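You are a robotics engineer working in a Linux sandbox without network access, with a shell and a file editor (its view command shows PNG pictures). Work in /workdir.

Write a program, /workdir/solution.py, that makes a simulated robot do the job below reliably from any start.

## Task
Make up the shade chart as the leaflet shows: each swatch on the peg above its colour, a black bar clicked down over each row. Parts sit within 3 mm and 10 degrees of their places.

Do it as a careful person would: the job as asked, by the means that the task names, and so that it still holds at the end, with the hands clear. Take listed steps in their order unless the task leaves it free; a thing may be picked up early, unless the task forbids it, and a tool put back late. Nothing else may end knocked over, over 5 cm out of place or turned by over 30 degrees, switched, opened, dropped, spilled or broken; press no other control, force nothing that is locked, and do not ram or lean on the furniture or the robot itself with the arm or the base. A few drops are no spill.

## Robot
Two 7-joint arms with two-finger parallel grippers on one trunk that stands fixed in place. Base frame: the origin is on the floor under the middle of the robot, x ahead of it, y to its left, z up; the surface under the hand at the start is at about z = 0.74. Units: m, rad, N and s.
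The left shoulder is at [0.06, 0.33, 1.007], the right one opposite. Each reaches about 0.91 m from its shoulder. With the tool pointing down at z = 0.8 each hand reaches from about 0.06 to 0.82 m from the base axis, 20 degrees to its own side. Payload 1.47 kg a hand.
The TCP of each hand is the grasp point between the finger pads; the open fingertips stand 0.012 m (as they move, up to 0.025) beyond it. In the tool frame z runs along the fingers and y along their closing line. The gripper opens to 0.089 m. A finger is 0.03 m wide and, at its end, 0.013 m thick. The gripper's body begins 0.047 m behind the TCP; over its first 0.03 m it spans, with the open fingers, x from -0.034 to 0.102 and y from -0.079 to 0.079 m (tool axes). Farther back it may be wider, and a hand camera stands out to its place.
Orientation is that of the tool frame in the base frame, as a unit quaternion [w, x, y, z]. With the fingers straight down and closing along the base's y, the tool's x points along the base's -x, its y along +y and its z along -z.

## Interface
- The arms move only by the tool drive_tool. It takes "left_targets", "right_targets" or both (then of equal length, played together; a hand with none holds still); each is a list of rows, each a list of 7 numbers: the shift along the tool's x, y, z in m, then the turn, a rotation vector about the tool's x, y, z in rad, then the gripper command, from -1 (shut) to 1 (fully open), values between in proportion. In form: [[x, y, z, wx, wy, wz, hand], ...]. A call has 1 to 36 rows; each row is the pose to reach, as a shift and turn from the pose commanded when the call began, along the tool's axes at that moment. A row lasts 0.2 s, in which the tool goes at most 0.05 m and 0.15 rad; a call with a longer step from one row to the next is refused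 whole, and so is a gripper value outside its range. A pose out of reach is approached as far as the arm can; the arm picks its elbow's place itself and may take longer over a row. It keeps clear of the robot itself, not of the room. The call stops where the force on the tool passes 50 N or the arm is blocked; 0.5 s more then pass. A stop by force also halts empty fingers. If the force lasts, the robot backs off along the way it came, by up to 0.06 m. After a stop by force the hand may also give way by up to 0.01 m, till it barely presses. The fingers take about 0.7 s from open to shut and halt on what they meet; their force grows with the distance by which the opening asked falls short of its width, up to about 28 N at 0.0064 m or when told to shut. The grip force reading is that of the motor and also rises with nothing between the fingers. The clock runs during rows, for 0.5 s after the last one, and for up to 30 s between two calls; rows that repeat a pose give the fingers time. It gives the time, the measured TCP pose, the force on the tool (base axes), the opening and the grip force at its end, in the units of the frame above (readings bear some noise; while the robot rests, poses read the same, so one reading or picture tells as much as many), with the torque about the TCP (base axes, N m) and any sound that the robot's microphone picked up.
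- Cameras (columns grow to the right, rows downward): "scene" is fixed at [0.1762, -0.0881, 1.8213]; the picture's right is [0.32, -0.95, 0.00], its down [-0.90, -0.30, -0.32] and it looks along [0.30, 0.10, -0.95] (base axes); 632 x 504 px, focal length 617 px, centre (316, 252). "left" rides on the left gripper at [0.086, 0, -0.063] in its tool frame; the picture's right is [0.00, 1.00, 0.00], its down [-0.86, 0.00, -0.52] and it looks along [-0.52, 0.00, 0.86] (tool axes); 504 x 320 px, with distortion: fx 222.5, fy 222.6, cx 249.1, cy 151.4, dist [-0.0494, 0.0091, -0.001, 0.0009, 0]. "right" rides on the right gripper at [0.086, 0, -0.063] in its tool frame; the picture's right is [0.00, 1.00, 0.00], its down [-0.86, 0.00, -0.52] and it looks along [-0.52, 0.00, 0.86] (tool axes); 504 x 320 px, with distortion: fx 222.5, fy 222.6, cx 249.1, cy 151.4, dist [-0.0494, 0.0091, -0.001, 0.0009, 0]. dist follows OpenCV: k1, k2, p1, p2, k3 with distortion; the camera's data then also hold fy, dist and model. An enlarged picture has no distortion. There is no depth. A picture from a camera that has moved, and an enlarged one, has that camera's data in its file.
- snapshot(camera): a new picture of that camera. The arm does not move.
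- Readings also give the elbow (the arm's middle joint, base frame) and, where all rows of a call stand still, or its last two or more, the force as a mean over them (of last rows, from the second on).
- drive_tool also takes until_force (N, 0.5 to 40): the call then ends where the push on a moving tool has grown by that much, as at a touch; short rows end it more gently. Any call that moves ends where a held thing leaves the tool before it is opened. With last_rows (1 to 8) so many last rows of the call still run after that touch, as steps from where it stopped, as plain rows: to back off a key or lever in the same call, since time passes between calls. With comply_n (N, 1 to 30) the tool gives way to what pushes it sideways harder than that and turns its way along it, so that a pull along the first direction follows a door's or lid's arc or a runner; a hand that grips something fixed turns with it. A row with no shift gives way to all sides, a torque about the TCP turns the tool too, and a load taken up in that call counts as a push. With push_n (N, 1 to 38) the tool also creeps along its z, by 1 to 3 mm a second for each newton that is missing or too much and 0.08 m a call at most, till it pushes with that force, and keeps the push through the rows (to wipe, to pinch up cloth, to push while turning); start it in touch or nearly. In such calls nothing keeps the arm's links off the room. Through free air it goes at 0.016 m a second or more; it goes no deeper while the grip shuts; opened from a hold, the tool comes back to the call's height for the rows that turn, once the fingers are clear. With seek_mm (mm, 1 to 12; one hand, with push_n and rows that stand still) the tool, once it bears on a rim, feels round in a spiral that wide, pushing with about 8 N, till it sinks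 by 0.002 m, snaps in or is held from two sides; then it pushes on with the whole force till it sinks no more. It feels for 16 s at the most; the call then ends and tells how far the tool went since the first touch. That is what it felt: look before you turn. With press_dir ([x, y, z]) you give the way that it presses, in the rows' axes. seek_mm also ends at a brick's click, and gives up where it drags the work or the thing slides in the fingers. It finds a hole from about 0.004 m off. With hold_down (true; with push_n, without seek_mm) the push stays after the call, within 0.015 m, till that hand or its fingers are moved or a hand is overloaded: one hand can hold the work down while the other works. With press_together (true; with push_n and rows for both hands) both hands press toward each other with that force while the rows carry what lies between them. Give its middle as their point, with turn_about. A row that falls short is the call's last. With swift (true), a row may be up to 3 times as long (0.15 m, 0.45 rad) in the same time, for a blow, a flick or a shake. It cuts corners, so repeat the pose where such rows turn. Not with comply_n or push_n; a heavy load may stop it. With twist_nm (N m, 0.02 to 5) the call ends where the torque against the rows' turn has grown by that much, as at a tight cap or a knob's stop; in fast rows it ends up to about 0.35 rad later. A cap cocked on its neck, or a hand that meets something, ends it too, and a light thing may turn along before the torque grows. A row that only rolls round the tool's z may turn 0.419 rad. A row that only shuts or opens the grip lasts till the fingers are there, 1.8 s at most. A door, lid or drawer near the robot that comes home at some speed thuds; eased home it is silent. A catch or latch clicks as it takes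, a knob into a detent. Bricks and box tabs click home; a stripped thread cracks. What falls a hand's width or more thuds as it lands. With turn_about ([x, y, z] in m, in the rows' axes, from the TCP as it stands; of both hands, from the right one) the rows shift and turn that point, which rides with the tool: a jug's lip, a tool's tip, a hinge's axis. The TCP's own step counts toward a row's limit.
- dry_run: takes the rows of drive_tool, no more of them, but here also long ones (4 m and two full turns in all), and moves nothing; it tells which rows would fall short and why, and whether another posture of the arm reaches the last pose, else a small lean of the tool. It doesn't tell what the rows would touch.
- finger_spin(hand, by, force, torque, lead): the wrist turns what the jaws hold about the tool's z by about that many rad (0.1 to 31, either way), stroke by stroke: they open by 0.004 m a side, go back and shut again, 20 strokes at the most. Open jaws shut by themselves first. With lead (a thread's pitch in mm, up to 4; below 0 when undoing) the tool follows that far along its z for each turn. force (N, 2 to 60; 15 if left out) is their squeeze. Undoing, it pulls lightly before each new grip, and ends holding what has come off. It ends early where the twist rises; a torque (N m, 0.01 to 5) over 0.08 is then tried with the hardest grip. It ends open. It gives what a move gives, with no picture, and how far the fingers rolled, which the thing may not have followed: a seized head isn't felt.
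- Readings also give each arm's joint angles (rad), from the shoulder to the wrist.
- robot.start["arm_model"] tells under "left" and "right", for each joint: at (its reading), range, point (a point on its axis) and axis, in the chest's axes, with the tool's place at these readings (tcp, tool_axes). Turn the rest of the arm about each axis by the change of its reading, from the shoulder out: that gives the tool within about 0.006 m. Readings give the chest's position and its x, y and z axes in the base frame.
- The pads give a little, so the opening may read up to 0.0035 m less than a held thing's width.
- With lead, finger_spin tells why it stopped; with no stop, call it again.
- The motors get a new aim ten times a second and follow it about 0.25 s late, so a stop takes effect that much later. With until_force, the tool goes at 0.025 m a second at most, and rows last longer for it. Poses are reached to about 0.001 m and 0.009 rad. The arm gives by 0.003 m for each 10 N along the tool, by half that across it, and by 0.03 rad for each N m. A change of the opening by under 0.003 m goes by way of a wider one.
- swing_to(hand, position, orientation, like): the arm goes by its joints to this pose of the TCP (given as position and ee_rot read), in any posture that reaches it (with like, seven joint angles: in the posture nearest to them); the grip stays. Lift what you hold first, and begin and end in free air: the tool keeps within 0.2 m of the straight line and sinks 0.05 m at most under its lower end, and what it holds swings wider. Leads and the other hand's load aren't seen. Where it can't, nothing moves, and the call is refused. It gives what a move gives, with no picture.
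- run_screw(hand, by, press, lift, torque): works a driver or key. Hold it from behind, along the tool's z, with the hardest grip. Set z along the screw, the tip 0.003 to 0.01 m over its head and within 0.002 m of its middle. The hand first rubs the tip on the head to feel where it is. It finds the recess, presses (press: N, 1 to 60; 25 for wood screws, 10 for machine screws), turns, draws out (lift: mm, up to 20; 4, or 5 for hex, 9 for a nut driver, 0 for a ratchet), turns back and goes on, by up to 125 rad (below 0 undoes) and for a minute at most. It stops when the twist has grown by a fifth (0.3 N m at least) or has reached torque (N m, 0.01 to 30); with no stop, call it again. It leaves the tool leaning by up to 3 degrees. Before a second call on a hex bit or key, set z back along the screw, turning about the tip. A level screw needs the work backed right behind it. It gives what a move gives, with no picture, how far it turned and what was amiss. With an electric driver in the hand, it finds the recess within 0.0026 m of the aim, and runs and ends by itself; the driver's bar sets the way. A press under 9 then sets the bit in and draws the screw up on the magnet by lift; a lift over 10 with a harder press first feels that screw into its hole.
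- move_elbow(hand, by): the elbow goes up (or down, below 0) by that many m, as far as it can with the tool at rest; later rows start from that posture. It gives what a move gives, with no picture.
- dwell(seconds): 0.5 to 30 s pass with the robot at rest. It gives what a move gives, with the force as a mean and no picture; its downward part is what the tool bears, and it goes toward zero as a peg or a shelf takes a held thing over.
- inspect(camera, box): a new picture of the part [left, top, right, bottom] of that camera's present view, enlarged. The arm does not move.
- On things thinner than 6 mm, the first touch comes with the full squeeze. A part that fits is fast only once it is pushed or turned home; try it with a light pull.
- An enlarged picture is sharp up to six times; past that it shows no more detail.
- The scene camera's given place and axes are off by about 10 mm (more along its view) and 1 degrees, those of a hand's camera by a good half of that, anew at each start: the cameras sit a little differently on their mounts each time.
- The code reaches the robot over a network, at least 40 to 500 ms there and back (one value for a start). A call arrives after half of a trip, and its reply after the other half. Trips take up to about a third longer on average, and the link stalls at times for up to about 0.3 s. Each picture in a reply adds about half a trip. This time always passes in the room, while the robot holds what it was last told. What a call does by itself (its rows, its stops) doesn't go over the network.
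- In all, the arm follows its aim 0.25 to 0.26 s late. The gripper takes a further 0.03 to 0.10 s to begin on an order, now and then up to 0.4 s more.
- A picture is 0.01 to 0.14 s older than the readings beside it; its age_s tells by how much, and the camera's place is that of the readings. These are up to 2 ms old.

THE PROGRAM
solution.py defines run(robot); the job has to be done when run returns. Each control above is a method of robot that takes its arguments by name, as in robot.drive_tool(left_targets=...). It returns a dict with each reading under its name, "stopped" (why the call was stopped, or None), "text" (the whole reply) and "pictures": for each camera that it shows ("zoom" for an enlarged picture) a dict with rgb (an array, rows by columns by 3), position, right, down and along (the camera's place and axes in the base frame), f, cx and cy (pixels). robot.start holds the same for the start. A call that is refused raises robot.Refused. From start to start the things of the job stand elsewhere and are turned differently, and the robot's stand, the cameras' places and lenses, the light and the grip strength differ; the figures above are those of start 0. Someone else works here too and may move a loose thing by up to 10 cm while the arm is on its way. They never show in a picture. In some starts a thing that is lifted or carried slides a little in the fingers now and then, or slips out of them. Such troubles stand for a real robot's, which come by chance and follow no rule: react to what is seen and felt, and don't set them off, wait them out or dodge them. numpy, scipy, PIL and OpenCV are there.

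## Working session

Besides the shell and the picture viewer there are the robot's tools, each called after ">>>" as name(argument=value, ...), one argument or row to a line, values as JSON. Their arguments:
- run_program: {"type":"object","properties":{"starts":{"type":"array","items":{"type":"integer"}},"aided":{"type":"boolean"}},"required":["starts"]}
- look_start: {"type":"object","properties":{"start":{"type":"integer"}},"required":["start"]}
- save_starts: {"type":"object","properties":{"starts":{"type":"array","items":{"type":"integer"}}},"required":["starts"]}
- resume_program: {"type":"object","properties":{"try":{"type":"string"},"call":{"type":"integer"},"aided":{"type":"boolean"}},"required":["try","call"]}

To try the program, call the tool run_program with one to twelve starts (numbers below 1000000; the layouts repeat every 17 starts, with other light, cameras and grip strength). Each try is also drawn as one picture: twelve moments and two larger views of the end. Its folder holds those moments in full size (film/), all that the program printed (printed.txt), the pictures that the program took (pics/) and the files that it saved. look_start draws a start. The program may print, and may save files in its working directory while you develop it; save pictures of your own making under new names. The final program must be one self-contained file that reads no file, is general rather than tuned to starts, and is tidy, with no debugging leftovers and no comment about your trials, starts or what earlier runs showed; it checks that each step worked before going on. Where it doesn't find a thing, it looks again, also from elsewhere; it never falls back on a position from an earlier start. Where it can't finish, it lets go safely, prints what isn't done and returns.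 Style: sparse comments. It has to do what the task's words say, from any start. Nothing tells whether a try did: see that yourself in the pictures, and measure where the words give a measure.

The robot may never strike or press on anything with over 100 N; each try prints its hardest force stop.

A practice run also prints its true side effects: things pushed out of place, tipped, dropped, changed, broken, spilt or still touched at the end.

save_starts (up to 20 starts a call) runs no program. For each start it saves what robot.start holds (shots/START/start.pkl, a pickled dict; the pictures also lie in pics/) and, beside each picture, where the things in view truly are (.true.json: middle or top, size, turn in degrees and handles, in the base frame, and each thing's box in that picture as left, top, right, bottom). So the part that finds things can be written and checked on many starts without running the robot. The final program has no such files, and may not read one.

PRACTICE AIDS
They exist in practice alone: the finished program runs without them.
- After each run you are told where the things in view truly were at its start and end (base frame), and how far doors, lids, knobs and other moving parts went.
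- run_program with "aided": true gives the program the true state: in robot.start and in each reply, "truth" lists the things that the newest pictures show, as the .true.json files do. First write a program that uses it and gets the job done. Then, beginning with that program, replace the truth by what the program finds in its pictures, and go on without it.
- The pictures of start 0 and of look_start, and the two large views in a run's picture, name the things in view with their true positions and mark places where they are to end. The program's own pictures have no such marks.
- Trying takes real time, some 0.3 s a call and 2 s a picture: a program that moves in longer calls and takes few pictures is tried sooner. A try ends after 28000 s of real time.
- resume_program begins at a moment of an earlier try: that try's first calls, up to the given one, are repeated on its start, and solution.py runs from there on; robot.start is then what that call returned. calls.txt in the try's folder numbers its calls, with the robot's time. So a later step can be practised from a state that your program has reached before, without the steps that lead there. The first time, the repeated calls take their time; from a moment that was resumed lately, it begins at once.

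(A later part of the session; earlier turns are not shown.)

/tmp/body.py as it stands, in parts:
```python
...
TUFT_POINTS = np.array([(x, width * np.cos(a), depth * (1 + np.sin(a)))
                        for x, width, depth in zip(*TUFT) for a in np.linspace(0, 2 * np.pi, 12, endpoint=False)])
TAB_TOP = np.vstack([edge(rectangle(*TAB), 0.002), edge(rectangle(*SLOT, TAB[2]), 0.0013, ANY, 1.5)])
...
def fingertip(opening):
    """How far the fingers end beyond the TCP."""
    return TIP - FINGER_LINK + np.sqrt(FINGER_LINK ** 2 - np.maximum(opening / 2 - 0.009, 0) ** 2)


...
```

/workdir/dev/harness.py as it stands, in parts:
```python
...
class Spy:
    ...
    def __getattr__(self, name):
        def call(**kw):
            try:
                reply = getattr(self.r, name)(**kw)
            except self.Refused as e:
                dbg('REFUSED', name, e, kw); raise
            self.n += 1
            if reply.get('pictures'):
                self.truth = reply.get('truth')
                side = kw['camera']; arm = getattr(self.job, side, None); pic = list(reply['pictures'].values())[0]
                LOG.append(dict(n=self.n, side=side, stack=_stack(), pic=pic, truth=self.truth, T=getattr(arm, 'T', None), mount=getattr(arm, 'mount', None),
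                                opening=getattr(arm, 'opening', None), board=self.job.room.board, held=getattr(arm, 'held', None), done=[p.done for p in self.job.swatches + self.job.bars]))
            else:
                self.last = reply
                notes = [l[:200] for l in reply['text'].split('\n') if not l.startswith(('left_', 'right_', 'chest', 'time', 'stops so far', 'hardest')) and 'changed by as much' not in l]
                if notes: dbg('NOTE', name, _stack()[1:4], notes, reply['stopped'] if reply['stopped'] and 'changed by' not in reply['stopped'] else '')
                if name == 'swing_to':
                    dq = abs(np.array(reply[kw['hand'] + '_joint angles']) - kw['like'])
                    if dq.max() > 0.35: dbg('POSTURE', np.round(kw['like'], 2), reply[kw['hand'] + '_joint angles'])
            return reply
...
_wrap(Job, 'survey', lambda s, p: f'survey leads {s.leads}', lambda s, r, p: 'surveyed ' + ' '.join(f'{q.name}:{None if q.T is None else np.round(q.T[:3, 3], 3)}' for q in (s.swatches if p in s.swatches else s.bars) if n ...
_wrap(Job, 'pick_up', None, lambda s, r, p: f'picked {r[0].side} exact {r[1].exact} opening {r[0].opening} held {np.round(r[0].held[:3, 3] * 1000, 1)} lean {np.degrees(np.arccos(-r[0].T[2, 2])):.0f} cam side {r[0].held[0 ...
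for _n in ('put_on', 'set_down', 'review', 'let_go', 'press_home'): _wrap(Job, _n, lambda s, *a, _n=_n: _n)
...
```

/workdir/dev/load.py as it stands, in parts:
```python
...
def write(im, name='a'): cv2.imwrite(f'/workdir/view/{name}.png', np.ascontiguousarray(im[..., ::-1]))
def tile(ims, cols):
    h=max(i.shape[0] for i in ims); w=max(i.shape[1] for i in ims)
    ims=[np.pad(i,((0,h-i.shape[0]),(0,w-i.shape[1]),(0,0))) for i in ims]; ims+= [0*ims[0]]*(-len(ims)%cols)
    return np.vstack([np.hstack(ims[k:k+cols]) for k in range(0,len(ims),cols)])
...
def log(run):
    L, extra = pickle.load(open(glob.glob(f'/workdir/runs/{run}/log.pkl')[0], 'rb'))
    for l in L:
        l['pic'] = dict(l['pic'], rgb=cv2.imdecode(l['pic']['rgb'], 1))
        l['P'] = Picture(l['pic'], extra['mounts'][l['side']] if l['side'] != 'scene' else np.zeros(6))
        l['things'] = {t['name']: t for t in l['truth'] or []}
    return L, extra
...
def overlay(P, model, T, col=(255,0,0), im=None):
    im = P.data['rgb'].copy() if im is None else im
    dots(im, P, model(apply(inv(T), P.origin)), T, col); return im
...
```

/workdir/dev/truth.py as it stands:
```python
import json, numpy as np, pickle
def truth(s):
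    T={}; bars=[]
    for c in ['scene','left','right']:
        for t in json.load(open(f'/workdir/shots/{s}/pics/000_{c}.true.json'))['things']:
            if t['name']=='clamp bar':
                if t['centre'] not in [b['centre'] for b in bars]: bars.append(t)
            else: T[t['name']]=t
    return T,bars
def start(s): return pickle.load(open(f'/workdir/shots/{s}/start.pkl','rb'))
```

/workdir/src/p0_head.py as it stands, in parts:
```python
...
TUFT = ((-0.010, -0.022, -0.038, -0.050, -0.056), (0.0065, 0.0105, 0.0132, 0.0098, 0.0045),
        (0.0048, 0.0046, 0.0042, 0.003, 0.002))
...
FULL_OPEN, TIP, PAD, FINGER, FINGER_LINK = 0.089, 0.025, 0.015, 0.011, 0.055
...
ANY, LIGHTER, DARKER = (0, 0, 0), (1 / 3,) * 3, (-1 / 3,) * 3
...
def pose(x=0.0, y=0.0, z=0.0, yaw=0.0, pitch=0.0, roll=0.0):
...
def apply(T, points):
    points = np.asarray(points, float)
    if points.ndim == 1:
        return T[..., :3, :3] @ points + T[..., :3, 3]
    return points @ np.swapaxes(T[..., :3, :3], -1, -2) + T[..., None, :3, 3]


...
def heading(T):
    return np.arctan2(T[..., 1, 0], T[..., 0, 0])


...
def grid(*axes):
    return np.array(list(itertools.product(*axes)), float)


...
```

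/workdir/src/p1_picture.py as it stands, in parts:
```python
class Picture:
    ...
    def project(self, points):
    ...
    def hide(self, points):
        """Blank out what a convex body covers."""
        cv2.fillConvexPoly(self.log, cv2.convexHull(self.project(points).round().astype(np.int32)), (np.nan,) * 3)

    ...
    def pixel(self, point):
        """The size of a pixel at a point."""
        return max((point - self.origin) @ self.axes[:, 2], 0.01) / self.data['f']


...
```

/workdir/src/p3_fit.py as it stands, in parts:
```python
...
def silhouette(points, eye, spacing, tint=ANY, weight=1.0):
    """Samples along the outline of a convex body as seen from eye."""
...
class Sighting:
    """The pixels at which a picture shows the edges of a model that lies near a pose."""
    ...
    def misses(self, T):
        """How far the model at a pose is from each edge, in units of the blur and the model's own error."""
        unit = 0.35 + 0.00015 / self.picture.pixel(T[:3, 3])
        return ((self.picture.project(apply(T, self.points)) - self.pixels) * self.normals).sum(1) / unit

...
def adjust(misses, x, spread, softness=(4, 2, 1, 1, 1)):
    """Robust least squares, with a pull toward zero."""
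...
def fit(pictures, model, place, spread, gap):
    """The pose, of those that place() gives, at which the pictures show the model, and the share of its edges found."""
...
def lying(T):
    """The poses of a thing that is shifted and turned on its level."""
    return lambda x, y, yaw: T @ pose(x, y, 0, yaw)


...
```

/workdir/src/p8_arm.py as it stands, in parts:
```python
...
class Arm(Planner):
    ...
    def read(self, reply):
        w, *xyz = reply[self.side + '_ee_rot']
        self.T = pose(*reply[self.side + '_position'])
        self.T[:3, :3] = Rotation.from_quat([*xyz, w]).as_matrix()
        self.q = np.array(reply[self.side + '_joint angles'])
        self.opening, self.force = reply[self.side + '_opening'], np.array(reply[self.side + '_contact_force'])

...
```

```bash
cd /workdir/runs/010_start0; ls; grep -v "fit find_swatches" debug.txt | cut -c1-210 | sed -n 1,48p
```

```text
calls.txt
debug.txt
film
film.png
log.pkl
pics
printed.txt
solution.py
[11 p4] cal right [ 0.0068 -0.0004 -0.0081 -0.0013  0.0059  0.0034] board [ 0.5031 -0.0909  0.7533] -0.058 true shade d [ 0.9 -0.1  0. ] yaw 0.3 tilt 0
[23 p9] cal left [ 0.0006  0.0024  0.0044  0.0063 -0.0102 -0.001 ] board [ 0.5039 -0.0921  0.7537] -0.057 true shade d [0.1 1.1 0. ] yaw 0.3 tilt 0
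[25 p10] wall 0.498 leaflet [ 0.7138 -0.122   0.74  ] 0.06
[25 p10] === swatch 1 attempt 1 t=56.8
[25 p10] survey leads []
[27 p11]   fit follow_board<look_at_board q 0.96 shift [-0.5 -0.5  0. ] [ 0.  0. -0.] true shade d [0.5 1.6 0. ] yaw 0.3 tilt 0
[41 p18] surveyed swatch 1:[0.753 0.274 0.74 ] swatch 2:[0.485 0.072 0.74 ] swatch 3:[0.411 0.257 0.74 ] swatch 4:[0.654 0.141 0.74 ] swatch 5:[0.55  0.222 0.74 ] swatch 6:[0.433 0.373 0.74 ] swatch 7:[0.5   0.
[43 p19]   fit measure<pick_up q 0.92 shift [-0.1  0.6  0. ] [0.1 0.3 0.2] true black d [-0.2 -0.4 -0.1] yaw -0.0 tilt 0
[44 p19] NOTE drive_tool ['grip', 'pick_up', 'attempt'] ["left joints allow a turn about the tool's z of: [3.491, -2.967]"] 
[45 p19] NOTE drive_tool ['slide', 'descend', 'pick_up'] ["left joints allow a turn about the tool's z of: [3.491, -2.967]"] 
[46 p19] NOTE drive_tool ['slide', 'descend', 'pick_up'] ["left joints allow a turn about the tool's z of: [3.491, -2.967]"] 
[47 p19] NOTE drive_tool ['slide', 'descend', 'pick_up'] ["left joints allow a turn about the tool's z of: [3.491, -2.967]"] 
[48 p19] NOTE drive_tool ['slide', 'descend', 'pick_up'] ["left joints allow a turn about the tool's z of: [3.491, -2.967]"] 
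[48 p19]   descend pick_up to 0.2 F [ 0.1 -0.3  0.1] off [-1.1  0.1] 
[49 p19] NOTE drive_tool ['grip', 'pick_up', 'attempt'] ["left joints allow a turn about the tool's z of: [3.491, -2.967]"] 
[49 p19] picked left exact True opening 0.016 held [-0.2  0.1 27.7] lean 0 cam side -1.0
[49 p19] put_on
[50 p19] NOTE drive_tool ['slide', 'rise', 'go'] ["left joints allow a turn about the tool's z of: [3.491, -2.967]"] 
[51 p19] NOTE drive_tool ['slide', 'rise', 'go'] ["left joints allow a turn about the tool's z of: [3.491, -2.967]"] 
[51 p19] REFUSED swing_to it found no way there; nothing moved {'hand': 'left', 'position': [0.7748371334585545, 0.2480810473072261, 0.9043786280007755], 'orientation': [0.10560391840166797, -0.1848196725734654
[51 p19] TROUBLE in put_on NoWay the left arm cannot get there
[51 p19] let_go
[51 p19] set_down
[54 p19] NOTE drive_tool ['slide', 'descend', 'set_down'] ["left joints allow a turn about the tool's z of: [4.538, -2.269]"] 
[55 p19] NOTE drive_tool ['slide', 'descend', 'set_down'] ["left joints allow a turn about the tool's z of: [4.538, -2.269]"] 
[56 p19] NOTE drive_tool ['slide', 'descend', 'set_down'] ["left joints allow a turn about the tool's z of: [4.538, -2.269]"] 
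[57 p19] NOTE drive_tool ['slide', 'descend', 'set_down'] ["left joints allow a turn about the tool's z of: [4.538, -2.269]"] 
[58 p19] NOTE drive_tool ['slide', 'descend', 'set_down'] ["left joints allow a turn about the tool's z of: [4.538, -2.269]"] 
[58 p19]   descend set_down to 0.2 F [0.4 0.8 0.9] off [-0.2 -0.1] 
[59 p19] NOTE drive_tool ['grip', 'release', 'set_down'] ["left joints allow a turn about the tool's z of: [4.538, -2.269]"] 
[60 p19] NOTE drive_tool ['slide', 'rise', 'release'] ["left joints allow a turn about the tool's z of: [4.538, -2.269]"] 
[61 p19] NOTE drive_tool ['slide', 'rise', 'release'] ["left joints allow a turn about the tool's z of: [4.538, -2.269]"] 
[61 p19] --- done False
[61 p19] === swatch 1 attempt 2 t=120.5
[61 p19] survey leads [array([0.3934, 0.1601])]
[62 p19] NOTE drive_tool ['grip', 'take_turn', 'views'] ["left joints allow a turn about the tool's z of: [4.538, -2.269]"] 
[64 p20]   fit follow_board<look_at_board q 0.96 shift [0.2 0.5 0. ] [0. 0. 0.] true shade d [0.3 1.1 0. ] yaw 0.3 tilt 0
[76 p26] surveyed swatch 1:[0.393 0.159 0.74 ] swatch 2:[0.485 0.072 0.74 ] swatch 3:[0.41  0.257 0.74 ] swatch 4:[0.654 0.141 0.74 ] swatch 5:[0.549 0.222 0.74 ] swatch 6:[0.433 0.373 0.74 ] swatch 7:[0.499 0.
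[78 p27]   fit measure<pick_up q 0.92 shift [-0.9  0.1  0.5] [ 0.   0.5 -0.1] true black d [ 0.  -0.1 -0.7] yaw 0.1 tilt 0
[79 p27] NOTE drive_tool ['grip', 'pick_up', 'attempt'] ["left joints allow a turn about the tool's z of: [4.538, -2.269]"] 
[80 p27] NOTE drive_tool ['slide', 'descend', 'pick_up'] ["left joints allow a turn about the tool's z of: [4.538, -2.269]"] 
[81 p27] NOTE drive_tool ['slide', 'descend', 'pick_up'] ["left joints allow a turn about the tool's z of: [4.538, -2.269]"] 
[82 p27] NOTE drive_tool ['slide', 'descend', 'pick_up'] ["left joints allow a turn about the tool's z of: [4.538, -2.269]"] 
[83 p27] NOTE drive_tool ['slide', 'descend', 'pick_up'] ["left joints allow a turn about the tool's z of: [4.538, -2.269]"] 
[83 p27]   descend pick_up to 0.7 F [0.5 0.7 0.1] off [ 0.  -0.3] 
[84 p27] NOTE drive_tool ['grip', 'pick_up', 'attempt'] ["left joints allow a turn about the tool's z of: [4.538, -2.269]"] 
[84 p27] picked left exact True opening 0.0161 held [ 0.3  0.3 27.6] lean 0 cam side -1.0
[84 p27] put_on
```

```bash
cd /workdir/runs/010_start0; grep -v "fit find_swatches" debug.txt | cut -c1-200 | awk '/=== swatch 11 attempt 1/,/=== bar 1 attempt 3/' | grep -v follow_board | head -110
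```

```text
[415 p94] === swatch 11 attempt 1 t=546.5
[418 p95]   fit measure<pick_up q 0.96 shift [-0.1  0.4 -0. ] [-0.1  0.4  0.1] true green d [ 0.9 -0.  -0.1] yaw -0.4 tilt 0
[419 p95] NOTE drive_tool ['grip', 'pick_up', 'attempt'] ["left joints allow a turn about the tool's z of: [4.538, -1.92]"] 
[420 p95] NOTE drive_tool ['slide', 'descend', 'pick_up'] ["left joints allow a turn about the tool's z of: [4.538, -1.92]"] 
[421 p95] NOTE drive_tool ['slide', 'descend', 'pick_up'] ["left joints allow a turn about the tool's z of: [4.538, -1.92]"] 
[422 p95] NOTE drive_tool ['slide', 'descend', 'pick_up'] ["left joints allow a turn about the tool's z of: [4.538, -1.92]"] 
[423 p95] NOTE drive_tool ['slide', 'descend', 'pick_up'] ["left joints allow a turn about the tool's z of: [4.538, -1.92]"] 
[423 p95]   descend pick_up to 0.8 F [-0.2 -0.7  0.7] off [ 0.8 -0.3] 
[424 p95] NOTE drive_tool ['grip', 'pick_up', 'attempt'] ["left joints allow a turn about the tool's z of: [4.538, -1.92]"] 
[424 p95] picked left exact True opening 0.0161 held [ 0.1 -0.8 27.5] lean 1 cam side 1.0
[424 p95] put_on
[425 p95] NOTE drive_tool ['slide', 'rise', 'go'] ["left joints allow a turn about the tool's z of: [4.538, -1.92]"] 
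[426 p95] NOTE drive_tool ['slide', 'rise', 'go'] ["left joints allow a turn about the tool's z of: [4.538, -1.92]"] 
[430 p96] NOTE drive_tool ['slide', 'descend', 'hover_over_seat'] ["left joints allow a turn about the tool's z of: [4.363, -2.793]"] 
[430 p96]   descend hover_over_seat to 19.6 F [ 0.3  0.2 -1. ] off [0.8 0. ] 
[432 p98]   fit measure_hold<hover_over_seat q 0.64 shift [-0.   3.1 -0.2] [-0.2 -0.9 -0. ] true green d [ 0.6 -3.9  0.2] yaw 0.4 tilt 1
[432 p98]   fit measure_hold<hover_over_seat q 0.57 shift [4.2 1.8 3.3] [-0.2 -3.3  0. ] true green d [-3.5 -2.6 -2.1] yaw 0.4 tilt 1
[433 p98] NOTE drive_tool ['slide', 'descend', 'put_on'] ["left joints allow a turn about the tool's z of: [4.363, -2.793]"] 
[434 p98] NOTE drive_tool ['slide', 'descend', 'put_on'] ["left joints allow a turn about the tool's z of: [4.363, -2.793]"] 
[435 p98] NOTE drive_tool ['slide', 'descend', 'put_on'] ["left joints allow a turn about the tool's z of: [4.363, -2.793]"] 
[436 p98] NOTE drive_tool ['slide', 'descend', 'put_on'] ["left joints allow a turn about the tool's z of: [4.363, -2.793]"] 
[437 p98] NOTE drive_tool ['slide', 'descend', 'put_on'] ["left joints allow a turn about the tool's z of: [4.363, -2.793]"] 
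[437 p98]   descend put_on to 10.0 F [0.3 0.  0.9] off [-0.3  0. ] 
[438 p98] NOTE drive_tool ['slide', 'rise', 'go'] ["left joints allow a turn about the tool's z of: [4.363, -2.793]"] 
[439 p98] NOTE drive_tool ['slide', 'rise', 'go'] ["left joints allow a turn about the tool's z of: [4.014, -2.793]"] 
[442 p99] NOTE drive_tool ['slide', 'descend', 'hover_over_seat'] ["left joints allow a turn about the tool's z of: [4.363, -2.793]"] 
[442 p99]   descend hover_over_seat to 20.6 F [ 0.6  0.6 -0.6] off [-0.4  0.7] 
[444 p101]   fit measure_hold<hover_over_seat q 0.58 shift [ 1.1 -0.6  0.3] [ 0.2 -0.3  0.1] true green d [-1.3 -3.2  0.5] yaw 0.2 tilt 1
[444 p101]   fit measure_hold<hover_over_seat q 0.68 shift [-3.3  0.7 -3.2] [-0.1  1.8  0.5] true green d [ 2.7 -4.4  3.2] yaw -0.2 tilt 1
[445 p101] NOTE drive_tool ['slide', 'descend', 'put_on'] ["left joints allow a turn about the tool's z of: [4.363, -2.793]"] 
[446 p101] NOTE drive_tool ['slide', 'descend', 'put_on'] ["left joints allow a turn about the tool's z of: [4.363, -2.793]"] 
[447 p101] NOTE drive_tool ['slide', 'descend', 'put_on'] ["left joints allow a turn about the tool's z of: [4.363, -2.793]"] 
[448 p101] NOTE drive_tool ['slide', 'descend', 'put_on'] ["left joints allow a turn about the tool's z of: [4.363, -2.793]"] 
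[449 p101] NOTE drive_tool ['slide', 'descend', 'put_on'] ["left joints allow a turn about the tool's z of: [4.363, -2.793]"] 
[449 p101]   descend put_on to 6.9 F [ 0.1 -0.3 -0.2] off [-0.2  0.2] 
[450 p101] NOTE drive_tool ['slide', 'rise', 'go'] ["left joints allow a turn about the tool's z of: [4.363, -2.793]"] 
[451 p101] NOTE drive_tool ['slide', 'rise', 'go'] ["left joints allow a turn about the tool's z of: [4.014, -2.793]"] 
[454 p102] NOTE drive_tool ['slide', 'descend', 'hover_over_seat'] ["left joints allow a turn about the tool's z of: [4.363, -2.793]"] 
[454 p102]   descend hover_over_seat to 19.9 F [ 0.1 -0.2  0.1] off [-1.1 -1.1] 
[456 p104]   fit measure_hold<hover_over_seat q 0.71 shift [-0.5 -0.   0.1] [-0.  -0.1  0.3] true green d [ 3.1 -4.5  3.3] yaw -1.1 tilt 2
[457 p104] NOTE drive_tool ['slide', 'descend', 'put_on'] ["left joints allow a turn about the tool's z of: [4.363, -2.793]"] 
[458 p104] NOTE drive_tool ['slide', 'descend', 'put_on'] ["left joints allow a turn about the tool's z of: [4.363, -2.793]"] 
[459 p104] NOTE drive_tool ['slide', 'descend', 'put_on'] ["left joints allow a turn about the tool's z of: [4.363, -2.793]"] 
[460 p104] NOTE drive_tool ['slide', 'descend', 'put_on'] ["left joints allow a turn about the tool's z of: [4.363, -2.793]"] 
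[461 p104] NOTE drive_tool ['slide', 'descend', 'put_on'] ["left joints allow a turn about the tool's z of: [4.363, -2.793]"] 
[461 p104]   descend put_on to 6.8 F [-0.5  1.1  0.5] off [0.8 0.2] 
[462 p104] NOTE drive_tool ['slide', 'rise', 'go'] ["left joints allow a turn about the tool's z of: [4.363, -2.793]"] 
[463 p104] NOTE drive_tool ['slide', 'rise', 'go'] ["left joints allow a turn about the tool's z of: [4.014, -2.793]"] 
[466 p105] NOTE drive_tool ['slide', 'descend', 'hover_over_seat'] ["left joints allow a turn about the tool's z of: [4.363, -2.793]"] 
[466 p105]   descend hover_over_seat to 19.6 F [-0.8  0.1  0.1] off [-0.3  0.7] 
[468 p107]   fit measure_hold<hover_over_seat q 0.73 shift [0.1 0.  0.1] [-0.1  0.2  0.1] true green d [ 3.6 -4.2  3.5] yaw -0.7 tilt 2
[469 p107] NOTE drive_tool ['slide', 'descend', 'put_on'] ["left joints allow a turn about the tool's z of: [4.363, -2.793]"] 
[470 p107] NOTE drive_tool ['slide', 'descend', 'put_on'] ["left joints allow a turn about the tool's z of: [4.363, -2.793]"] 
[471 p107] NOTE drive_tool ['slide', 'descend', 'put_on'] ["left joints allow a turn about the tool's z of: [4.363, -2.793]"] 
[472 p107] NOTE drive_tool ['slide', 'descend', 'put_on'] ["left joints allow a turn about the tool's z of: [4.363, -2.793]"] 
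[473 p107] NOTE drive_tool ['slide', 'descend', 'put_on'] ["left joints allow a turn about the tool's z of: [4.363, -2.793]"] 
[473 p107]   descend put_on to 7.1 F [-0.1  0.1  0.1] off [ 0.7 -0.6] 
[474 p107] NOTE drive_tool ['slide', 'rise', 'go'] ["left joints allow a turn about the tool's z of: [4.363, -2.793]"] 
[475 p107] NOTE drive_tool ['slide', 'rise', 'go'] ["left joints allow a turn about the tool's z of: [4.014, -2.793]"] 
[478 p108] NOTE drive_tool ['slide', 'descend', 'hover_over_seat'] ["left joints allow a turn about the tool's z of: [4.363, -2.793]"] 
[478 p108]   descend hover_over_seat to 20.6 F [-0.3  0.4 -0.7] off [ 1.5 -0.4] 
[480 p110]   fit measure_hold<hover_over_seat q 0.71 shift [ 0.2  0.1 -0. ] [ 0.  -0.3 -0. ] true green d [ 3.7 -4.6  2.9] yaw -0.6 tilt 2
[481 p110] NOTE drive_tool ['slide', 'descend', 'put_on'] ["left joints allow a turn about the tool's z of: [4.363, -2.793]"] 
[482 p110] NOTE drive_tool ['slide', 'descend', 'put_on'] ["left joints allow a turn about the tool's z of: [4.363, -2.793]"] 
[483 p110] NOTE drive_tool ['slide', 'descend', 'put_on'] ["left joints allow a turn about the tool's z of: [4.363, -2.793]"] 
[484 p110] NOTE drive_tool ['slide', 'descend', 'put_on'] ["left joints allow a turn about the tool's z of: [4.363, -2.793]"] 
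[485 p110] NOTE drive_tool ['slide', 'descend', 'put_on'] ["left joints allow a turn about the tool's z of: [4.363, -2.793]"] 
[485 p110]   descend put_on to 7.2 F [-0.9 -0.6 -0.3] off [0.5 0.1] 
[485 p110] TROUBLE in put_on Trouble it does not go onto its seat
[485 p110] let_go
[485 p110] set_down
[486 p110] NOTE drive_tool ['slide', 'rise', 'go'] ["left joints allow a turn about the tool's z of: [4.363, -2.793]"] 
[487 p110] NOTE drive_tool ['slide', 'rise', 'go'] ["left joints allow a turn about the tool's z of: [4.014, -2.793]"] 
[489 p110] NOTE drive_tool ['slide', 'descend', 'set_down'] ["left joints allow a turn about the tool's z of: [4.712, -2.793]"] 
[490 p110] NOTE drive_tool ['slide', 'descend', 'set_down'] ["left joints allow a turn about the tool's z of: [4.712, -2.793]"] 
[491 p110] NOTE drive_tool ['slide', 'descend', 'set_down'] ["left joints allow a turn about the tool's z of: [4.712, -2.793]"] 
[492 p110] NOTE drive_tool ['slide', 'descend', 'set_down'] ["left joints allow a turn about the tool's z of: [4.712, -2.793]"] 
[493 p110] NOTE drive_tool ['slide', 'descend', 'set_down'] ["left joints allow a turn about the tool's z of: [4.712, -2.793]"] 
[493 p110]   descend set_down to -2.3 F [-0.3  0.1  1. ] off [-0.3 -0.6] 
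[494 p110] NOTE drive_tool ['grip', 'release', 'set_down'] ["left joints allow a turn about the tool's z of: [4.712, -2.793]"] 
[495 p110] NOTE drive_tool ['slide', 'rise', 'release'] ["left joints allow a turn about the tool's z of: [4.712, -2.793]"] 
[496 p110] NOTE drive_tool ['slide', 'rise', 'release'] ["left joints allow a turn about the tool's z of: [4.014, -2.793]"] 
[496 p110] --- done False
[496 p110] === swatch 11 attempt 2 t=633.1
[496 p110] survey leads [array([0.5212, 0.1079])]
[497 p110] NOTE drive_tool ['grip', 'take_turn', 'views'] ["left joints allow a turn about the tool's z of: [4.014, -2.793]"] 
[501 p112] surveyed swatch 11:[0.526 0.104 0.74 ] swatch 12:[0.43  0.114 0.74 ]
[503 p113]   fit measure<pick_up q 0.96 shift [-0.2 -0.  -0.1] [-0.1  0.4  0.3] true green d [ 0.8  1.1 -0. ] yaw -0.6 tilt 0
[504 p113] NOTE drive_tool ['grip', 'pick_up', 'attempt'] ["left joints allow a turn about the tool's z of: [4.014, -2.793]"] 
[505 p113] NOTE drive_tool ['slide', 'descend', 'pick_up'] ["left joints allow a turn about the tool's z of: [4.712, -2.793]"] 
[506 p113] NOTE drive_tool ['slide', 'descend', 'pick_up'] ["left joints allow a turn about the tool's z of: [4.712, -2.793]"] 
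[507 p113] NOTE drive_tool ['slide', 'descend', 'pick_up'] ["left joints allow a turn about the tool's z of: [4.712, -2.793]"] 
[508 p113] NOTE drive_tool ['slide', 'descend', 'pick_up'] ["left joints allow a turn about the tool's z of: [4.712, -2.793]"] 
[508 p113]   descend pick_up to -0.3 F [-0.6 -0.4 -0.3] off [-0.3 -0.1] 
[509 p113] NOTE drive_tool ['grip', 'pick_up', 'attempt'] ["left joints allow a turn about the tool's z of: [4.712, -2.793]"] 
[509 p113] picked left exact True opening 0.0158 held [ 0.2  0.  26.7] lean 0 cam side 1.0
[509 p113] put_on
[510 p113] NOTE drive_tool ['slide', 'rise', 'go'] ["left joints allow a turn about the tool's z of: [4.712, -2.793]"] 
[511 p113] NOTE drive_tool ['slide', 'rise', 'go'] ["left joints allow a turn about the tool's z of: [4.014, -2.793]"] 
[514 p114] NOTE drive_tool ['slide', 'descend', 'hover_over_seat'] ["left joints allow a turn about the tool's z of: [4.363, -2.793]"] 
[514 p114]   descend hover_over_seat to 21.7 F [-0.2  0.2 -0.3] off [-0.3 -0.9] 
[516 p116]   fit measure_hold<hover_over_seat q 0.41 shift [ 0.3  2.9 -0.4] [-0.4 -0.9 -0.3] true green d [-0.6 -3.2  0.3] yaw 0.5 tilt 1
[516 p116]   fit measure_hold<hover_over_seat q 0.85 shift [-2.3 -0.6 -2.5] [ 0.   0.5 -0.5] true green d [1.8 0.3 1.9] yaw 0.7 tilt 1
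[517 p116] NOTE drive_tool ['slide', 'descend', 'put_on'] ["left joints allow a turn about the tool's z of: [4.363, -2.793]"] 
[518 p116] NOTE drive_tool ['slide', 'descend', 'put_on'] ["left joints allow a turn about the tool's z of: [4.363, -2.793]"] 
[519 p116] NOTE drive_tool ['slide', 'descend', 'put_on'] ["left joints allow a turn about the tool's z of: [4.363, -2.793]"] 
[520 p116] NOTE drive_tool ['slide', 'descend', 'put_on'] ["left joints allow a turn about the tool's z of: [4.363, -2.793]"] 
[521 p116] NOTE drive_tool ['slide', 'descend', 'put_on'] ["left joints allow a turn about the tool's z of: [4.363, -2.793]"] 
[521 p116]   descend put_on to 7.8 F [-0.4  0.8  0.5] off [ 0.3 -0.7] 
[522 p116] NOTE drive_tool ['slide', 'rise', 'go'] ["left joints allow a turn about the tool's z of: [4.363, -2.793]"] 
```

```bash
cd /workdir; sed -i "s/and 'changed by as much' not in l\]/and 'changed by as much' not in l and 'joints allow a turn' not in l]/; s/np.arccos(-r\[0\].T\[2, 2\])/np.arccos(min(1, -r[0].T[2, 2]))/" dev/harness.py; cd runs/010_start0; grep -v "joints allow" debug.txt > d.txt; grep "measure_hold" d.txt | cut -c1-170 | sed 's/fit measure_hold<hover_over_seat//' | head -14; grep REFUSED d.txt | cut -c1-500;  grep -v "fit find_swatches" d.txt | cut -c1-170 | awk '/review/,/=== bar 1 attempt 5/' | head -90
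```

```text
[91 p30]    q 0.84 shift [-1.7 -0.8  0.7] [0.2 1.  0.9] true black d [ 1.7  1.1 -1.2] yaw -0.5 tilt 1
[103 p33]    q 0.92 shift [-1.   0.1 -0.9] [ 0.1  0.4 -0.2] true black d [ 2.1  0.7 -2. ] yaw -0.9 tilt 1
[114 p36]    q 0.90 shift [1.6 0.5 0.6] [ 0.1 -0.   0.1] true black d [ 2.   0.2 -1.7] yaw -0.9 tilt 2
[140 p41]    q 0.88 shift [-1.7 -0.6  0.3] [0.2 0.7 0.4] true brown d [ 2.2  1.  -1.3] yaw -0.2 tilt 1
[151 p44]    q 0.82 shift [0.  0.1 0.2] [0.2 0.2 0.1] true brown d [ 1.6  0.5 -1.8] yaw -0.7 tilt 2
[162 p47]    q 0.84 shift [-0.2  0.   0.4] [-0.  -0.3 -0.2] true brown d [ 2.2  0.4 -1.5] yaw -0.6 tilt 2
[190 p52]    q 0.95 shift [-0.9 -0.1  0.2] [ 0.  -0.8  0.1] true beige d [0.1 0.3 1. ] yaw -0.0 tilt 1
[217 p57]    q 0.78 shift [ 0.8  0.2 -0.4] [0.5 0.2 0.6] true white d [0.2 1.1 0.1] yaw -0.3 tilt 1
[244 p62]    q 0.82 shift [-0.3 -1.  -0.4] [ 0.  -0.8 -0.4] true red d [-0.1  0.4  0.7] yaw 0.5 tilt 1
[271 p67]    q 0.87 shift [-1.3 -0.7  1.1] [0.2 0.3 0.4] true orange d [ 2.   0.4 -1.1] yaw 0.0 tilt 1
[283 p70]    q 0.87 shift [-0.4  0.3  0.2] [0.3 0.1 0.2] true orange d [ 2.1  0.6 -1.4] yaw -0.8 tilt 1
[294 p73]    q 0.85 shift [ 0.1  0.2 -0.3] [ 0.1  0.  -0.1] true orange d [ 1.8  0.7 -1.5] yaw -0.6 tilt 1
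[321 p78]    q 0.86 shift [-0.6 -1.6  0.5] [0.2 0.1 0.8] true yellow d [0.6 0.5 0. ] yaw -0.6 tilt 0
[349 p83]    q 0.94 shift [-0.2 -1.7 -0. ] [ 0.1 -0.1 -0.2] true pink d [-0.1  0.4  0.8] yaw -1.2 tilt 0
[51 p19] REFUSED swing_to it found no way there; nothing moved {'hand': 'left', 'position': [0.7748371334585545, 0.2480810473072261, 0.9043786280007755], 'orientation': [0.10560391840166797, -0.18481967257346546, 0.9739091291179633, 0.07867978945536801], 'like': [0.4222219170385394, 0.9165663749236591, -0.4710876483486783, 0.9863172440434138, 0.16503617605308243, 1.1459258825551488, -2.6736785591848027]}
[578 p128] review
[580 p129]   fit follow_board<look_at_board q 1.00 shift [ 0.5 -0.3  0. ] [0. 0. 0.] true shade d [-0.1  1.4  0. ] yaw 0.3 tilt 0
[581 p130]   fit measure<review q 0.86 shift [-0.7 -0.2  0.3] [0.1 0.1 0.6] true black d [-0.3  1.7 -0. ] yaw -0.3 tilt 0
[582 p131]   fit measure<review q 0.87 shift [-0.2  0.1  0.3] [0.  0.2 0.1] true brown d [-0.1  1.1 -0.1] yaw -0.8 tilt 0
[583 p132]   fit measure<review q 0.93 shift [-0.3 -0.4 -0. ] [0.  0.1 0.8] true beige d [-0.2  0.8  0.3] yaw -0.5 tilt 0
[584 p133]   fit measure<review q 0.84 shift [-0.6  0.1  0.1] [ 0.2 -0.1 -3.3] true white d [-0.3 -0.5  0.3] yaw 2.7 tilt 0
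[585 p134]   fit measure<review q 0.90 shift [-0.9 -0.6  0.6] [-0.   0.8  1.6] true red d [-0.2  1.4 -0.6] yaw -1.3 tilt 0
[586 p135]   fit measure<review q 0.95 shift [-0.8 -0.3  0.4] [-0.1  0.7  0.2] true orange d [ 0.3  1.5 -0.4] yaw -0.9 tilt 0
[587 p136]   fit measure<review q 0.95 shift [-0.8  0.5  0.2] [-0.   0.5 -0.2] true yellow d [-0.1  1.4 -0.1] yaw -0.4 tilt 0
[588 p137]   fit measure<review q 0.92 shift [ 0.3  0.6 -0.2] [0.3 0.2 0.8] true pink d [-0.4  0.7  0.4] yaw -0.4 tilt 0
[589 p138]   fit measure<review q 0.91 shift [0.2 0.4 0.2] [0.1 0.9 1.2] true purple d [-0.5  1.3 -0.3] yaw -0.8 tilt 0
[590 p139]   fit measure<review q 0.95 shift [-0.7 -0.5  0.2] [-0.1  0.8  0.7] true blue d [ 0.1  0.9 -0.2] yaw -0.4 tilt 0
[591 p140]   fit measure<review q 0.95 shift [0.2 0.1 0.2] [-0.1  0.7  0.5] true green d [-0.2  1.2 -0.1] yaw -1.2 tilt 0
[592 p141]   fit measure<review q 0.90 shift [ 0.1  0.3 -0.1] [0.1 0.6 0.6] true grey d [-0.3  0.9  0.2] yaw -1.3 tilt 0
[592 p141] === bar 1 attempt 1 t=721.8
[592 p141] survey leads [array([ 0.4316, -0.157 ])]
[595 p142]   fit follow_board<look_at_board q 0.99 shift [-0.8  1.4  0. ] [0. 0. 0.] true shade d [ 0.7 -0.   0. ] yaw 0.3 tilt 0
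[601 p145]   fit find_bars<survey_bars q 0.43 shift [-2.8  5.8 -0.8] [-0.   1.9  2. ] true clamp d [  0.6 -13.    4.4] yaw 1.0 tilt 0
[601 p145]   fit find_bars<survey_bars q 0.26 shift [-6.   1.6 -0.5] [ 0.   1.5 -0.1] true clamp d [ 27.  -12.5   4.7] yaw 1.1 tilt 0
[601 p145]   fit find_bars<survey_bars q 0.25 shift [ 5.5  2.3 -0.7] [ 0.   0.9 -1.7] true clamp d [ 60.6 -12.4   5.1] yaw 0.7 tilt 0
[601 p145]   fit find_bars<survey_bars q 0.42 shift [ 6.6  4.8 -1.4] [ 0.   1.1 -3.5] true clamp d [  0.8 -12.7   4.9] yaw 0.5 tilt 0
[601 p145]   fit find_bars<survey_bars q 0.30 shift [5.7 4.3 3.4] [-0.  -1.4 -0.5] true clamp d [  0.4 -14.9   0.1] yaw -0.5 tilt 0
[601 p145]   fit find_bars<survey_bars q 0.38 shift [-3.9  1.6 -2.1] [ 0.  -1.2  1.3] true clamp d [-58.9 -11.3   6.9] yaw -0.3 tilt 0
[601 p145]   fit find_bars<survey_bars q 0.30 shift [1.1 3.3 0.5] [ 0.   1.8 -0. ] true clamp d [ 63.  -12.8   4.9] yaw 1.0 tilt 0
[601 p145]   fit find_bars<survey_bars q 0.43 shift [12.1  2.  -0.7] [ 0.   1.5 -1.8] true clamp d [  0.9 -13.1   4.2] yaw 0.8 tilt 0
[601 p145] surveyed bar 1:[ 0.487 -0.265  0.745] bar 2:[ 0.548 -0.305  0.744] bar 3:None
[603 p146]   fit measure<pick_up q 0.29 shift [ 6.  -4.5  3.3] [0.1 0.3 0.4] true clamp d [-5.5 -8.5  1. ] yaw 0.6 tilt 0
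[603 p146] TROUBLE in pick_up Lost it is no longer where it was
[603 p146] let_go
[603 p146] --- done False
[603 p146] === bar 1 attempt 2 t=752.5
[603 p146] survey leads [array([ 0.4867, -0.265 ])]
[605 p147]   fit follow_board<look_at_board q 0.98 shift [-0.1  0.2  0. ] [0. 0. 0.] true shade d [ 0.9 -0.2  0. ] yaw 0.3 tilt 0
[611 p150]   fit find_bars<survey_bars q 0.62 shift [ 1.2 -1.9  2.3] [ 0.  -0.1  0.6] true clamp d [ 1.4 -0.8  1.2] yaw 0.4 tilt 0
[611 p150]   fit find_bars<survey_bars q 0.41 shift [ 6.4  2.8 -5.1] [-0.   0.1  0.7] true clamp d [-5.  -8.4  8.6] yaw 0.3 tilt 0
[611 p150]   fit find_bars<survey_bars q 0.35 shift [-16.4  -2.  -11.7] [ 0.  -1.5  0.2] true clamp d [-6.2 -1.7 11.4] yaw -0.2 tilt 5
[611 p150]   fit find_bars<survey_bars q 0.42 shift [  3.1 -10.  -14.6] [ 0.  -0.2  0.6] true clamp d [-3.8 -1.5 18.1] yaw 0.4 tilt 0
[611 p150]   fit find_bars<survey_bars q 0.39 shift [-4.4 -2.9 -4.5] [ 0.  -0.5  0.8] true clamp d [-0.3 -8.5  8. ] yaw 0.2 tilt 0
[611 p150]   fit find_bars<survey_bars q 0.56 shift [-0.6 -1.3 -2.4] [ 0.1 -2.8  3.5] true clamp d [ 1.5 -0.9  1.8] yaw 0.5 tilt 5
[611 p150]   fit find_bars<survey_bars q 0.25 shift [ 8.2 -3.4 -7. ] [ 0.  -0.7  1.3] true clamp d [54.2 -8.5  9.8] yaw -0.3 tilt 0
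[611 p150]   fit find_bars<survey_bars q 0.33 shift [-3.1 -0.3 -4.6] [ 0.  -0.2  2.6] true clamp d [-58.6  -8.6   8.3] yaw 0.4 tilt 0
[611 p150]   fit find_bars<survey_bars q 0.24 shift [ 2.8 -3.9 -7.9] [ 0.  -2.5  0.1] true clamp d [61.6 -8.5  8.7] yaw -3.1 tilt 0
[611 p150]   fit find_bars<survey_bars q 0.44 shift [-3.1 -0.2 -6.5] [ 0.   1.  -0.4] true clamp d [-3.3 -1.   5.9] yaw 0.4 tilt 5
[611 p150]   fit find_bars<survey_bars q 0.42 shift [ -5.6  -3.7 -14.6] [ 0.  -0.2  0.6] true clamp d [-3.9 -1.5 18.1] yaw 0.4 tilt 0
[611 p150]   fit find_bars<survey_bars q 0.38 shift [-7.1  3.5 -4.6] [-0.  -0.5 -1.2] true clamp d [-0.3 -8.5  8.1] yaw 0.2 tilt 0
[611 p150] surveyed bar 1:[ 0.487 -0.277  0.748] bar 2:[ 0.48  -0.433  0.744] bar 3:[ 0.495 -0.311  0.741]
[613 p151]   fit measure<pick_up q 0.75 shift [-0.1  0.1 -0.3] [-0.1  0.3  0. ] true clamp d [ 1.4 -0.8  1.5] yaw 0.3 tilt 0
[618 p151]   descend pick_up to 0.9 F [ 0.3  0.2 -0.7] off [0.2 0.1] 
[619 p151] picked right exact True opening 0.014 held [-34.2  -0.1  37.5] lean 12 cam side 1.0
[619 p151] put_on
[623 p152]   fit follow_board<hover_over_seat q 0.67 shift [-0.1  0.4  0. ] [ 0.  0. -0.] true shade d [ 1.  -0.7  0. ] yaw 0.3 tilt 0
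[624 p152]   descend hover_over_seat to 22.1 F [-0.4  0.4 -0.3] off [-0.1 -0.3] 
[625 p153]   fit follow_board<hover_over_seat q 0.66 shift [-0.1  0.1  0. ] [0. 0. 0.] true shade d [ 1.1 -0.7  0. ] yaw 0.3 tilt 0
[626 p154]   fit measure_hold<hover_over_seat q 0.52 shift [0.7 0.7 0.4] [-0.2  0.8  0.3] true clamp d [-0.1 -0.8  1.3] yaw 0.0 tilt 0
[626 p154]   fit measure_hold<hover_over_seat q 0.52 shift [0.7 0.5 2.4] [-0.3  1.8  0.4] true clamp d [-0.2 -0.6 -0.7] yaw -0.0 tilt 0
[633 p154]   descend put_on to -0.1 F [-0.5 -3.6  2.3] off [ 0.4 -0.6] 
[636 p154] press_home
[643 p154]   descend press_home to -0.1 F [-10.7  -5.2  20.4] off [ 0.2 -0.1] heard: snap
[651 p154]   descend press_home to -0.3 F [-10.6  -5.8  18.7] off [ 0.1 -0.2] heard: snap
[655 p155]   fit measure<put_on q 0.56 shift [ 3.5 -0.3  0.6] [-0.   0.5  0.1] true clamp d [-4.2 -1.   0.2] yaw 0.2 tilt 0
[655 p155] --- done False
[655 p155] === bar 1 attempt 3 t=824.3
[657 p156]   fit measure<pick_up q 0.55 shift [-3.4  0.  -4.8] [ 0.   1.  -0.1] true clamp d [-1.  -1.   5.1] yaw 0.3 tilt 0
[657 p156] TROUBLE in pick_up Lost it is no longer where it was
[657 p156] let_go
[657 p156] --- done False
[657 p156] === bar 1 attempt 4 t=829.6
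[657 p156] survey leads [array([ 0.6073, -0.0928])]
[659 p157]   fit follow_board<look_at_board q 0.89 shift [ 0.5 -0.4  0. ] [0.  0.  0.1] true shade d [ 0.6 -0.3  0. ] yaw 0.3 tilt 0
[665 p160]   fit find_bars<survey_bars q 0.36 shift [-4.3  2.   0.4] [-0.   0.2  0.4] true clamp d [  2.  -12.8   3.1] yaw 0.6 tilt 0
[665 p160]   fit find_bars<survey_bars q 0.29 shift [ 3.1 -1.4 -5.4] [-0.2  3.2  7.5] true clamp d [ 4.3 12.4  9.1] yaw 1.5 tilt 0
[665 p160]   fit find_bars<survey_bars q 0.25 shift [-1.7 -3.5 -9.8] [-0.  -0.  -0.6] true clamp d [48.4 94.6 30.3] yaw -6.4 tilt 0
[665 p160] surveyed bar 1:[ 0.487 -0.307  0.746] bar 2:None bar 3:None
[667 p161]   fit measure<pick_up q 0.29 shift [-0.6 -7.4  2.6] [ 0.1 -0.7 -2.3] true clamp d [ 2.9 -5.3  0.5] yaw 2.9 tilt 0
[667 p161] TROUBLE in pick_up Lost it is no longer where it was
[667 p161] let_go
[667 p161] --- done False
[667 p161] === bar 1 attempt 5 t=847.0
```

```bash
cd /workdir/dev; export OPENBLAS_NUM_THREADS=1; cat >> load.py <<'EOF'
def bright(P,g=0.6): return np.clip((P.data['rgb']/255)**g*255,0,255).astype(np.uint8)
def masked(l):
    P=l['P']; finger = np.vstack([grid((-PAD, PAD), (0, 0.013), [0]), grid((-PAD, PAD), (0, 0.022), [-0.055])])
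    for side in (1,-1): P.hide(apply(l['T'], (finger + (0, l['opening'] / 2, fingertip(l['opening']))) * (1, side, 1)))
    return P
def label(im,t): cv2.putText(im,str(t),(4,14),0,0.5,(255,255,0),1,cv2.LINE_AA); return im
EOF
cat > t17.py <<'EOF'
exec(open('load.py').read())
L,e=log('010_start0'); ims=[]
for k in (41,67,52,98,116,154):
    l=L[k]; F=[f for f in e['fits'] if f['pics']==[k]][0]; P=masked(l); im=bright(P,0.5); im[np.isnan(P.log[...,0])]//=2
    m=swatch_model if k<140 else bar_model
    overlay(P,m,F['T0'],(0,255,0),im); overlay(P,m,F['T'],(255,0,0),im); ims.append(label(im,k))
for k in (143,144,145,146,155,150):
    l=L[k]; P=masked(l); im=bright(P)
    F=[f for f in e['fits'] if k in f['pics']][0]; overlay(P,bar_model,F['T'],(255,0,0),im); ims.append(label(im,k))
write(tile(ims,3))
EOF
python t17.py
```

```text
(no output)
```

View /workdir/view/a.png

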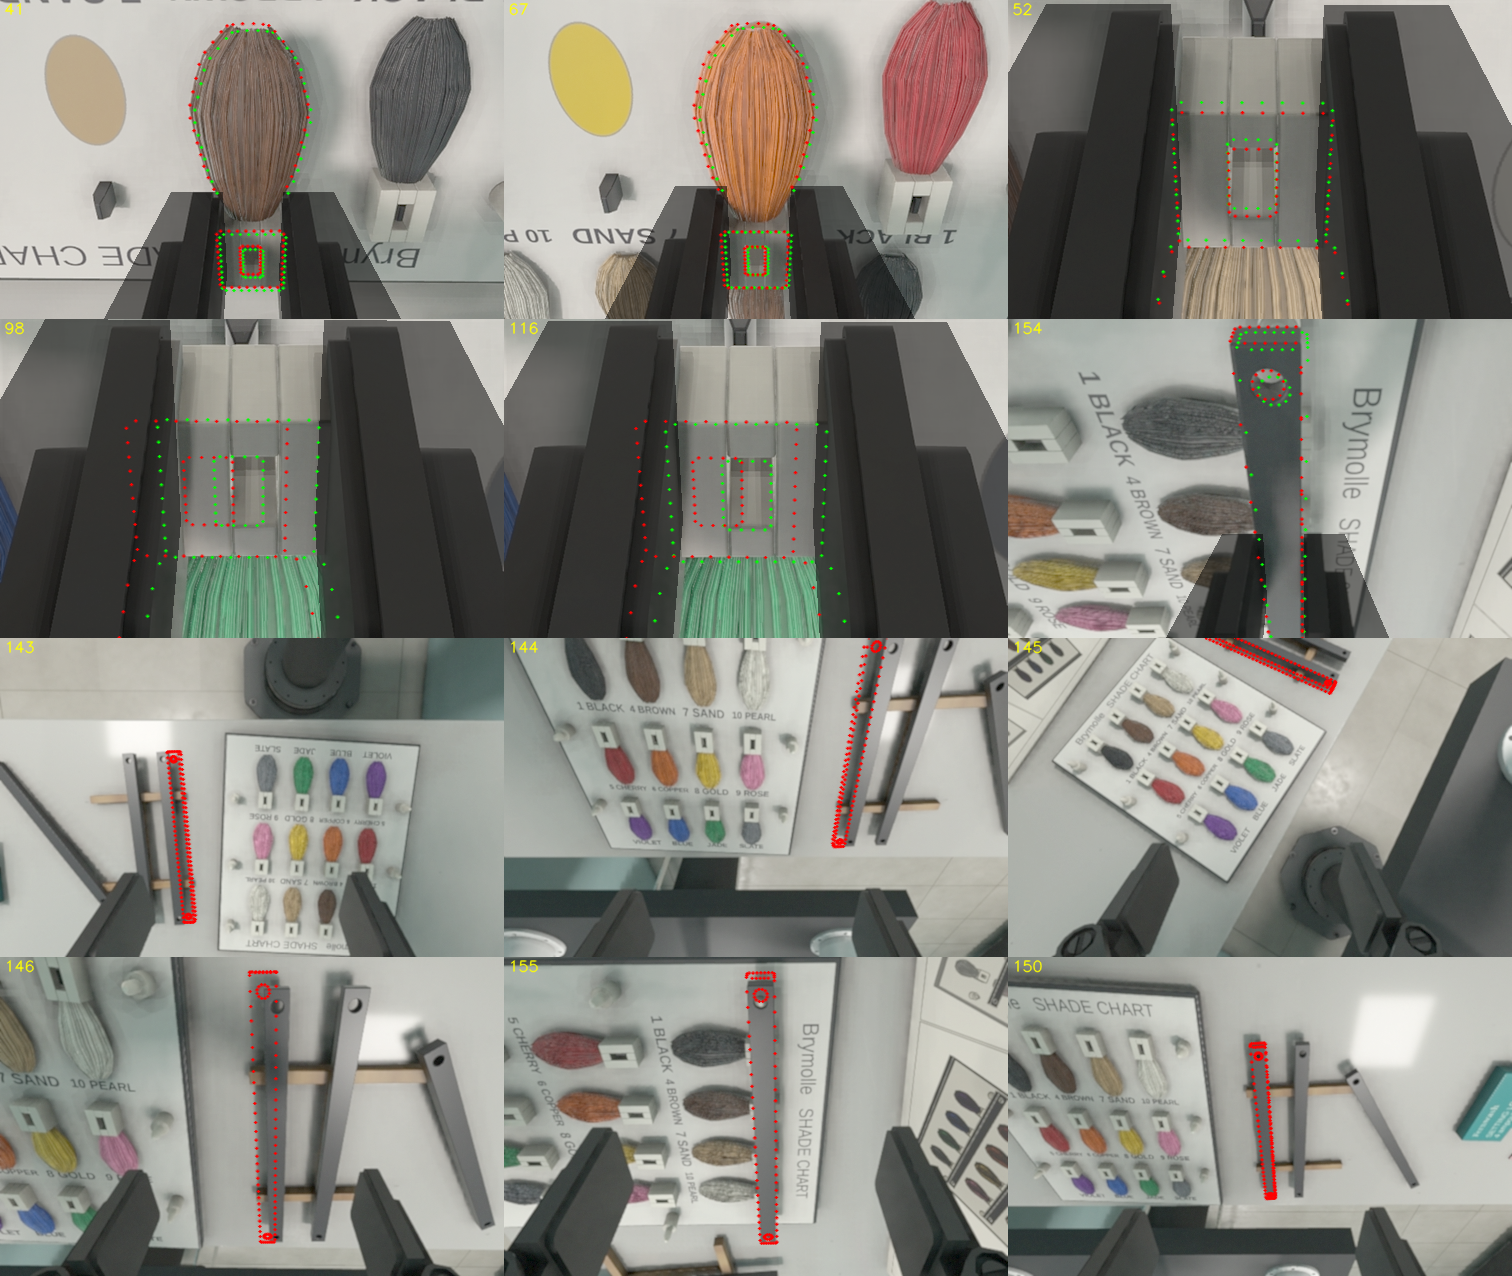

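```bash
cd /workdir/dev; export OPENBLAS_NUM_THREADS=1; cat > t18.py <<'EOF'
exec(open('load.py').read())
from scipy.optimize import least_squares
L,e=log('010_start0'); S=[]
tabm=lambda eye: TAB_TOP
for F in e['fits']:
    if F['stack'][0]=='measure' and F['pics'][0]<129 and F['q']>0.8:
        l=L[F['pics'][0]]; P=masked(l); T=F['T']; z=0.74 if T[2,3]<0.747 else 0.754
        T=pose(*T[:2,3],z,heading(T)); T,q=fit([P],swatch_model,lying(T),(0.0005,0.0005,0.01),0.0006)
        s=Sighting(P,tabm,T,0.0006); x=adjust(lambda x:s.misses(T@pose(*x)),np.zeros(2),(0.001,0.001)); T=T@pose(*x)
        S.append((P,T,'table'))
    if F['stack'][0]=='measure_hold' and F['pics'][0] in (30,41,67):
        l=L[F['pics'][0]]; P=masked(l); T=F['T0']; T,q=fit([P],swatch_model,lying(T),(0.0005,0.0005,0.01),0.0006)
        s=Sighting(P,tabm,T,0.0006); x=adjust(lambda x:s.misses(T@pose(*x)),np.zeros(2),(0.001,0.001)); print(x); T=T@pose(*x); S.append((P,T,'hand'))
def tuft_only(eye):
    t=silhouette(TUFT_POINTS,eye,0.002,ANY,0.6); return t[t[:,0]<-0.016]
obs=[(P,T,Sighting(P,tuft_only,T,0.0015)) for P,T,_ in S]
def points(p):
    xs,w,d,c=p[:5],p[5:10],p[10:15],p[15:20]
    return np.array([(x,W*np.cos(a),C+D*np.sin(a)) for x,W,D,C in zip(xs,w,d,c) for a in np.linspace(0,2*np.pi,12,endpoint=False)])
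def res(p):
    out=[]
    for P,T,s in obs:
        h=ConvexHull(P.project(apply(T,points(p)))).equations
        out.append((s.pixels@h[:,:2].T+h[:,2]).max(1)*P.pixel(T[:3,3])*1000)
    return np.concatenate(out)
p0=np.r_[TUFT[0],TUFT[1],TUFT[2],TUFT[2]]
r=least_squares(lambda p:np.r_[res(p)/0.3,(p-p0)/0.001],p0,loss='cauchy',x_scale=0.001,diff_step=1e-3)
print(len(obs),np.median(res(p0)),np.median(abs(res(p0))),np.median(abs(res(r.x)))); print(r.x.reshape(4,5)*1000)
for P,T,s in obs: print(np.round(np.median(s.misses(T)),1),end=' ')
EOF
python t18.py
```

```text
[-0. -0.]
[-0.     -0.0001]
[ 0.0003 -0.0001]
29 0.28204464314278227 0.34394497893772846 0.22438425537277945
[[-10.0867 -21.4713 -38.2928 -50.3772 -56.6451]
 [  6.2837  10.508   13.3461  10.0233   4.5724]
 [  4.7543   4.6      4.2      3.7405   0.    ]
 [  5.0563   5.0122   4.9634   2.8671   3.7212]]
-0.3 -1.5 -1.7 -1.9 -2.0 -0.8 -1.7 0.2 -0.9 -0.3 -0.3 -1.5 -1.5 -0.9 -2.8 -0.8 -1.2 -0.8 -0.8 -0.7 -1.6 -0.7 -0.9 -1.4 -1.8 -0.7 -1.6 -1.3 -0.7 
```

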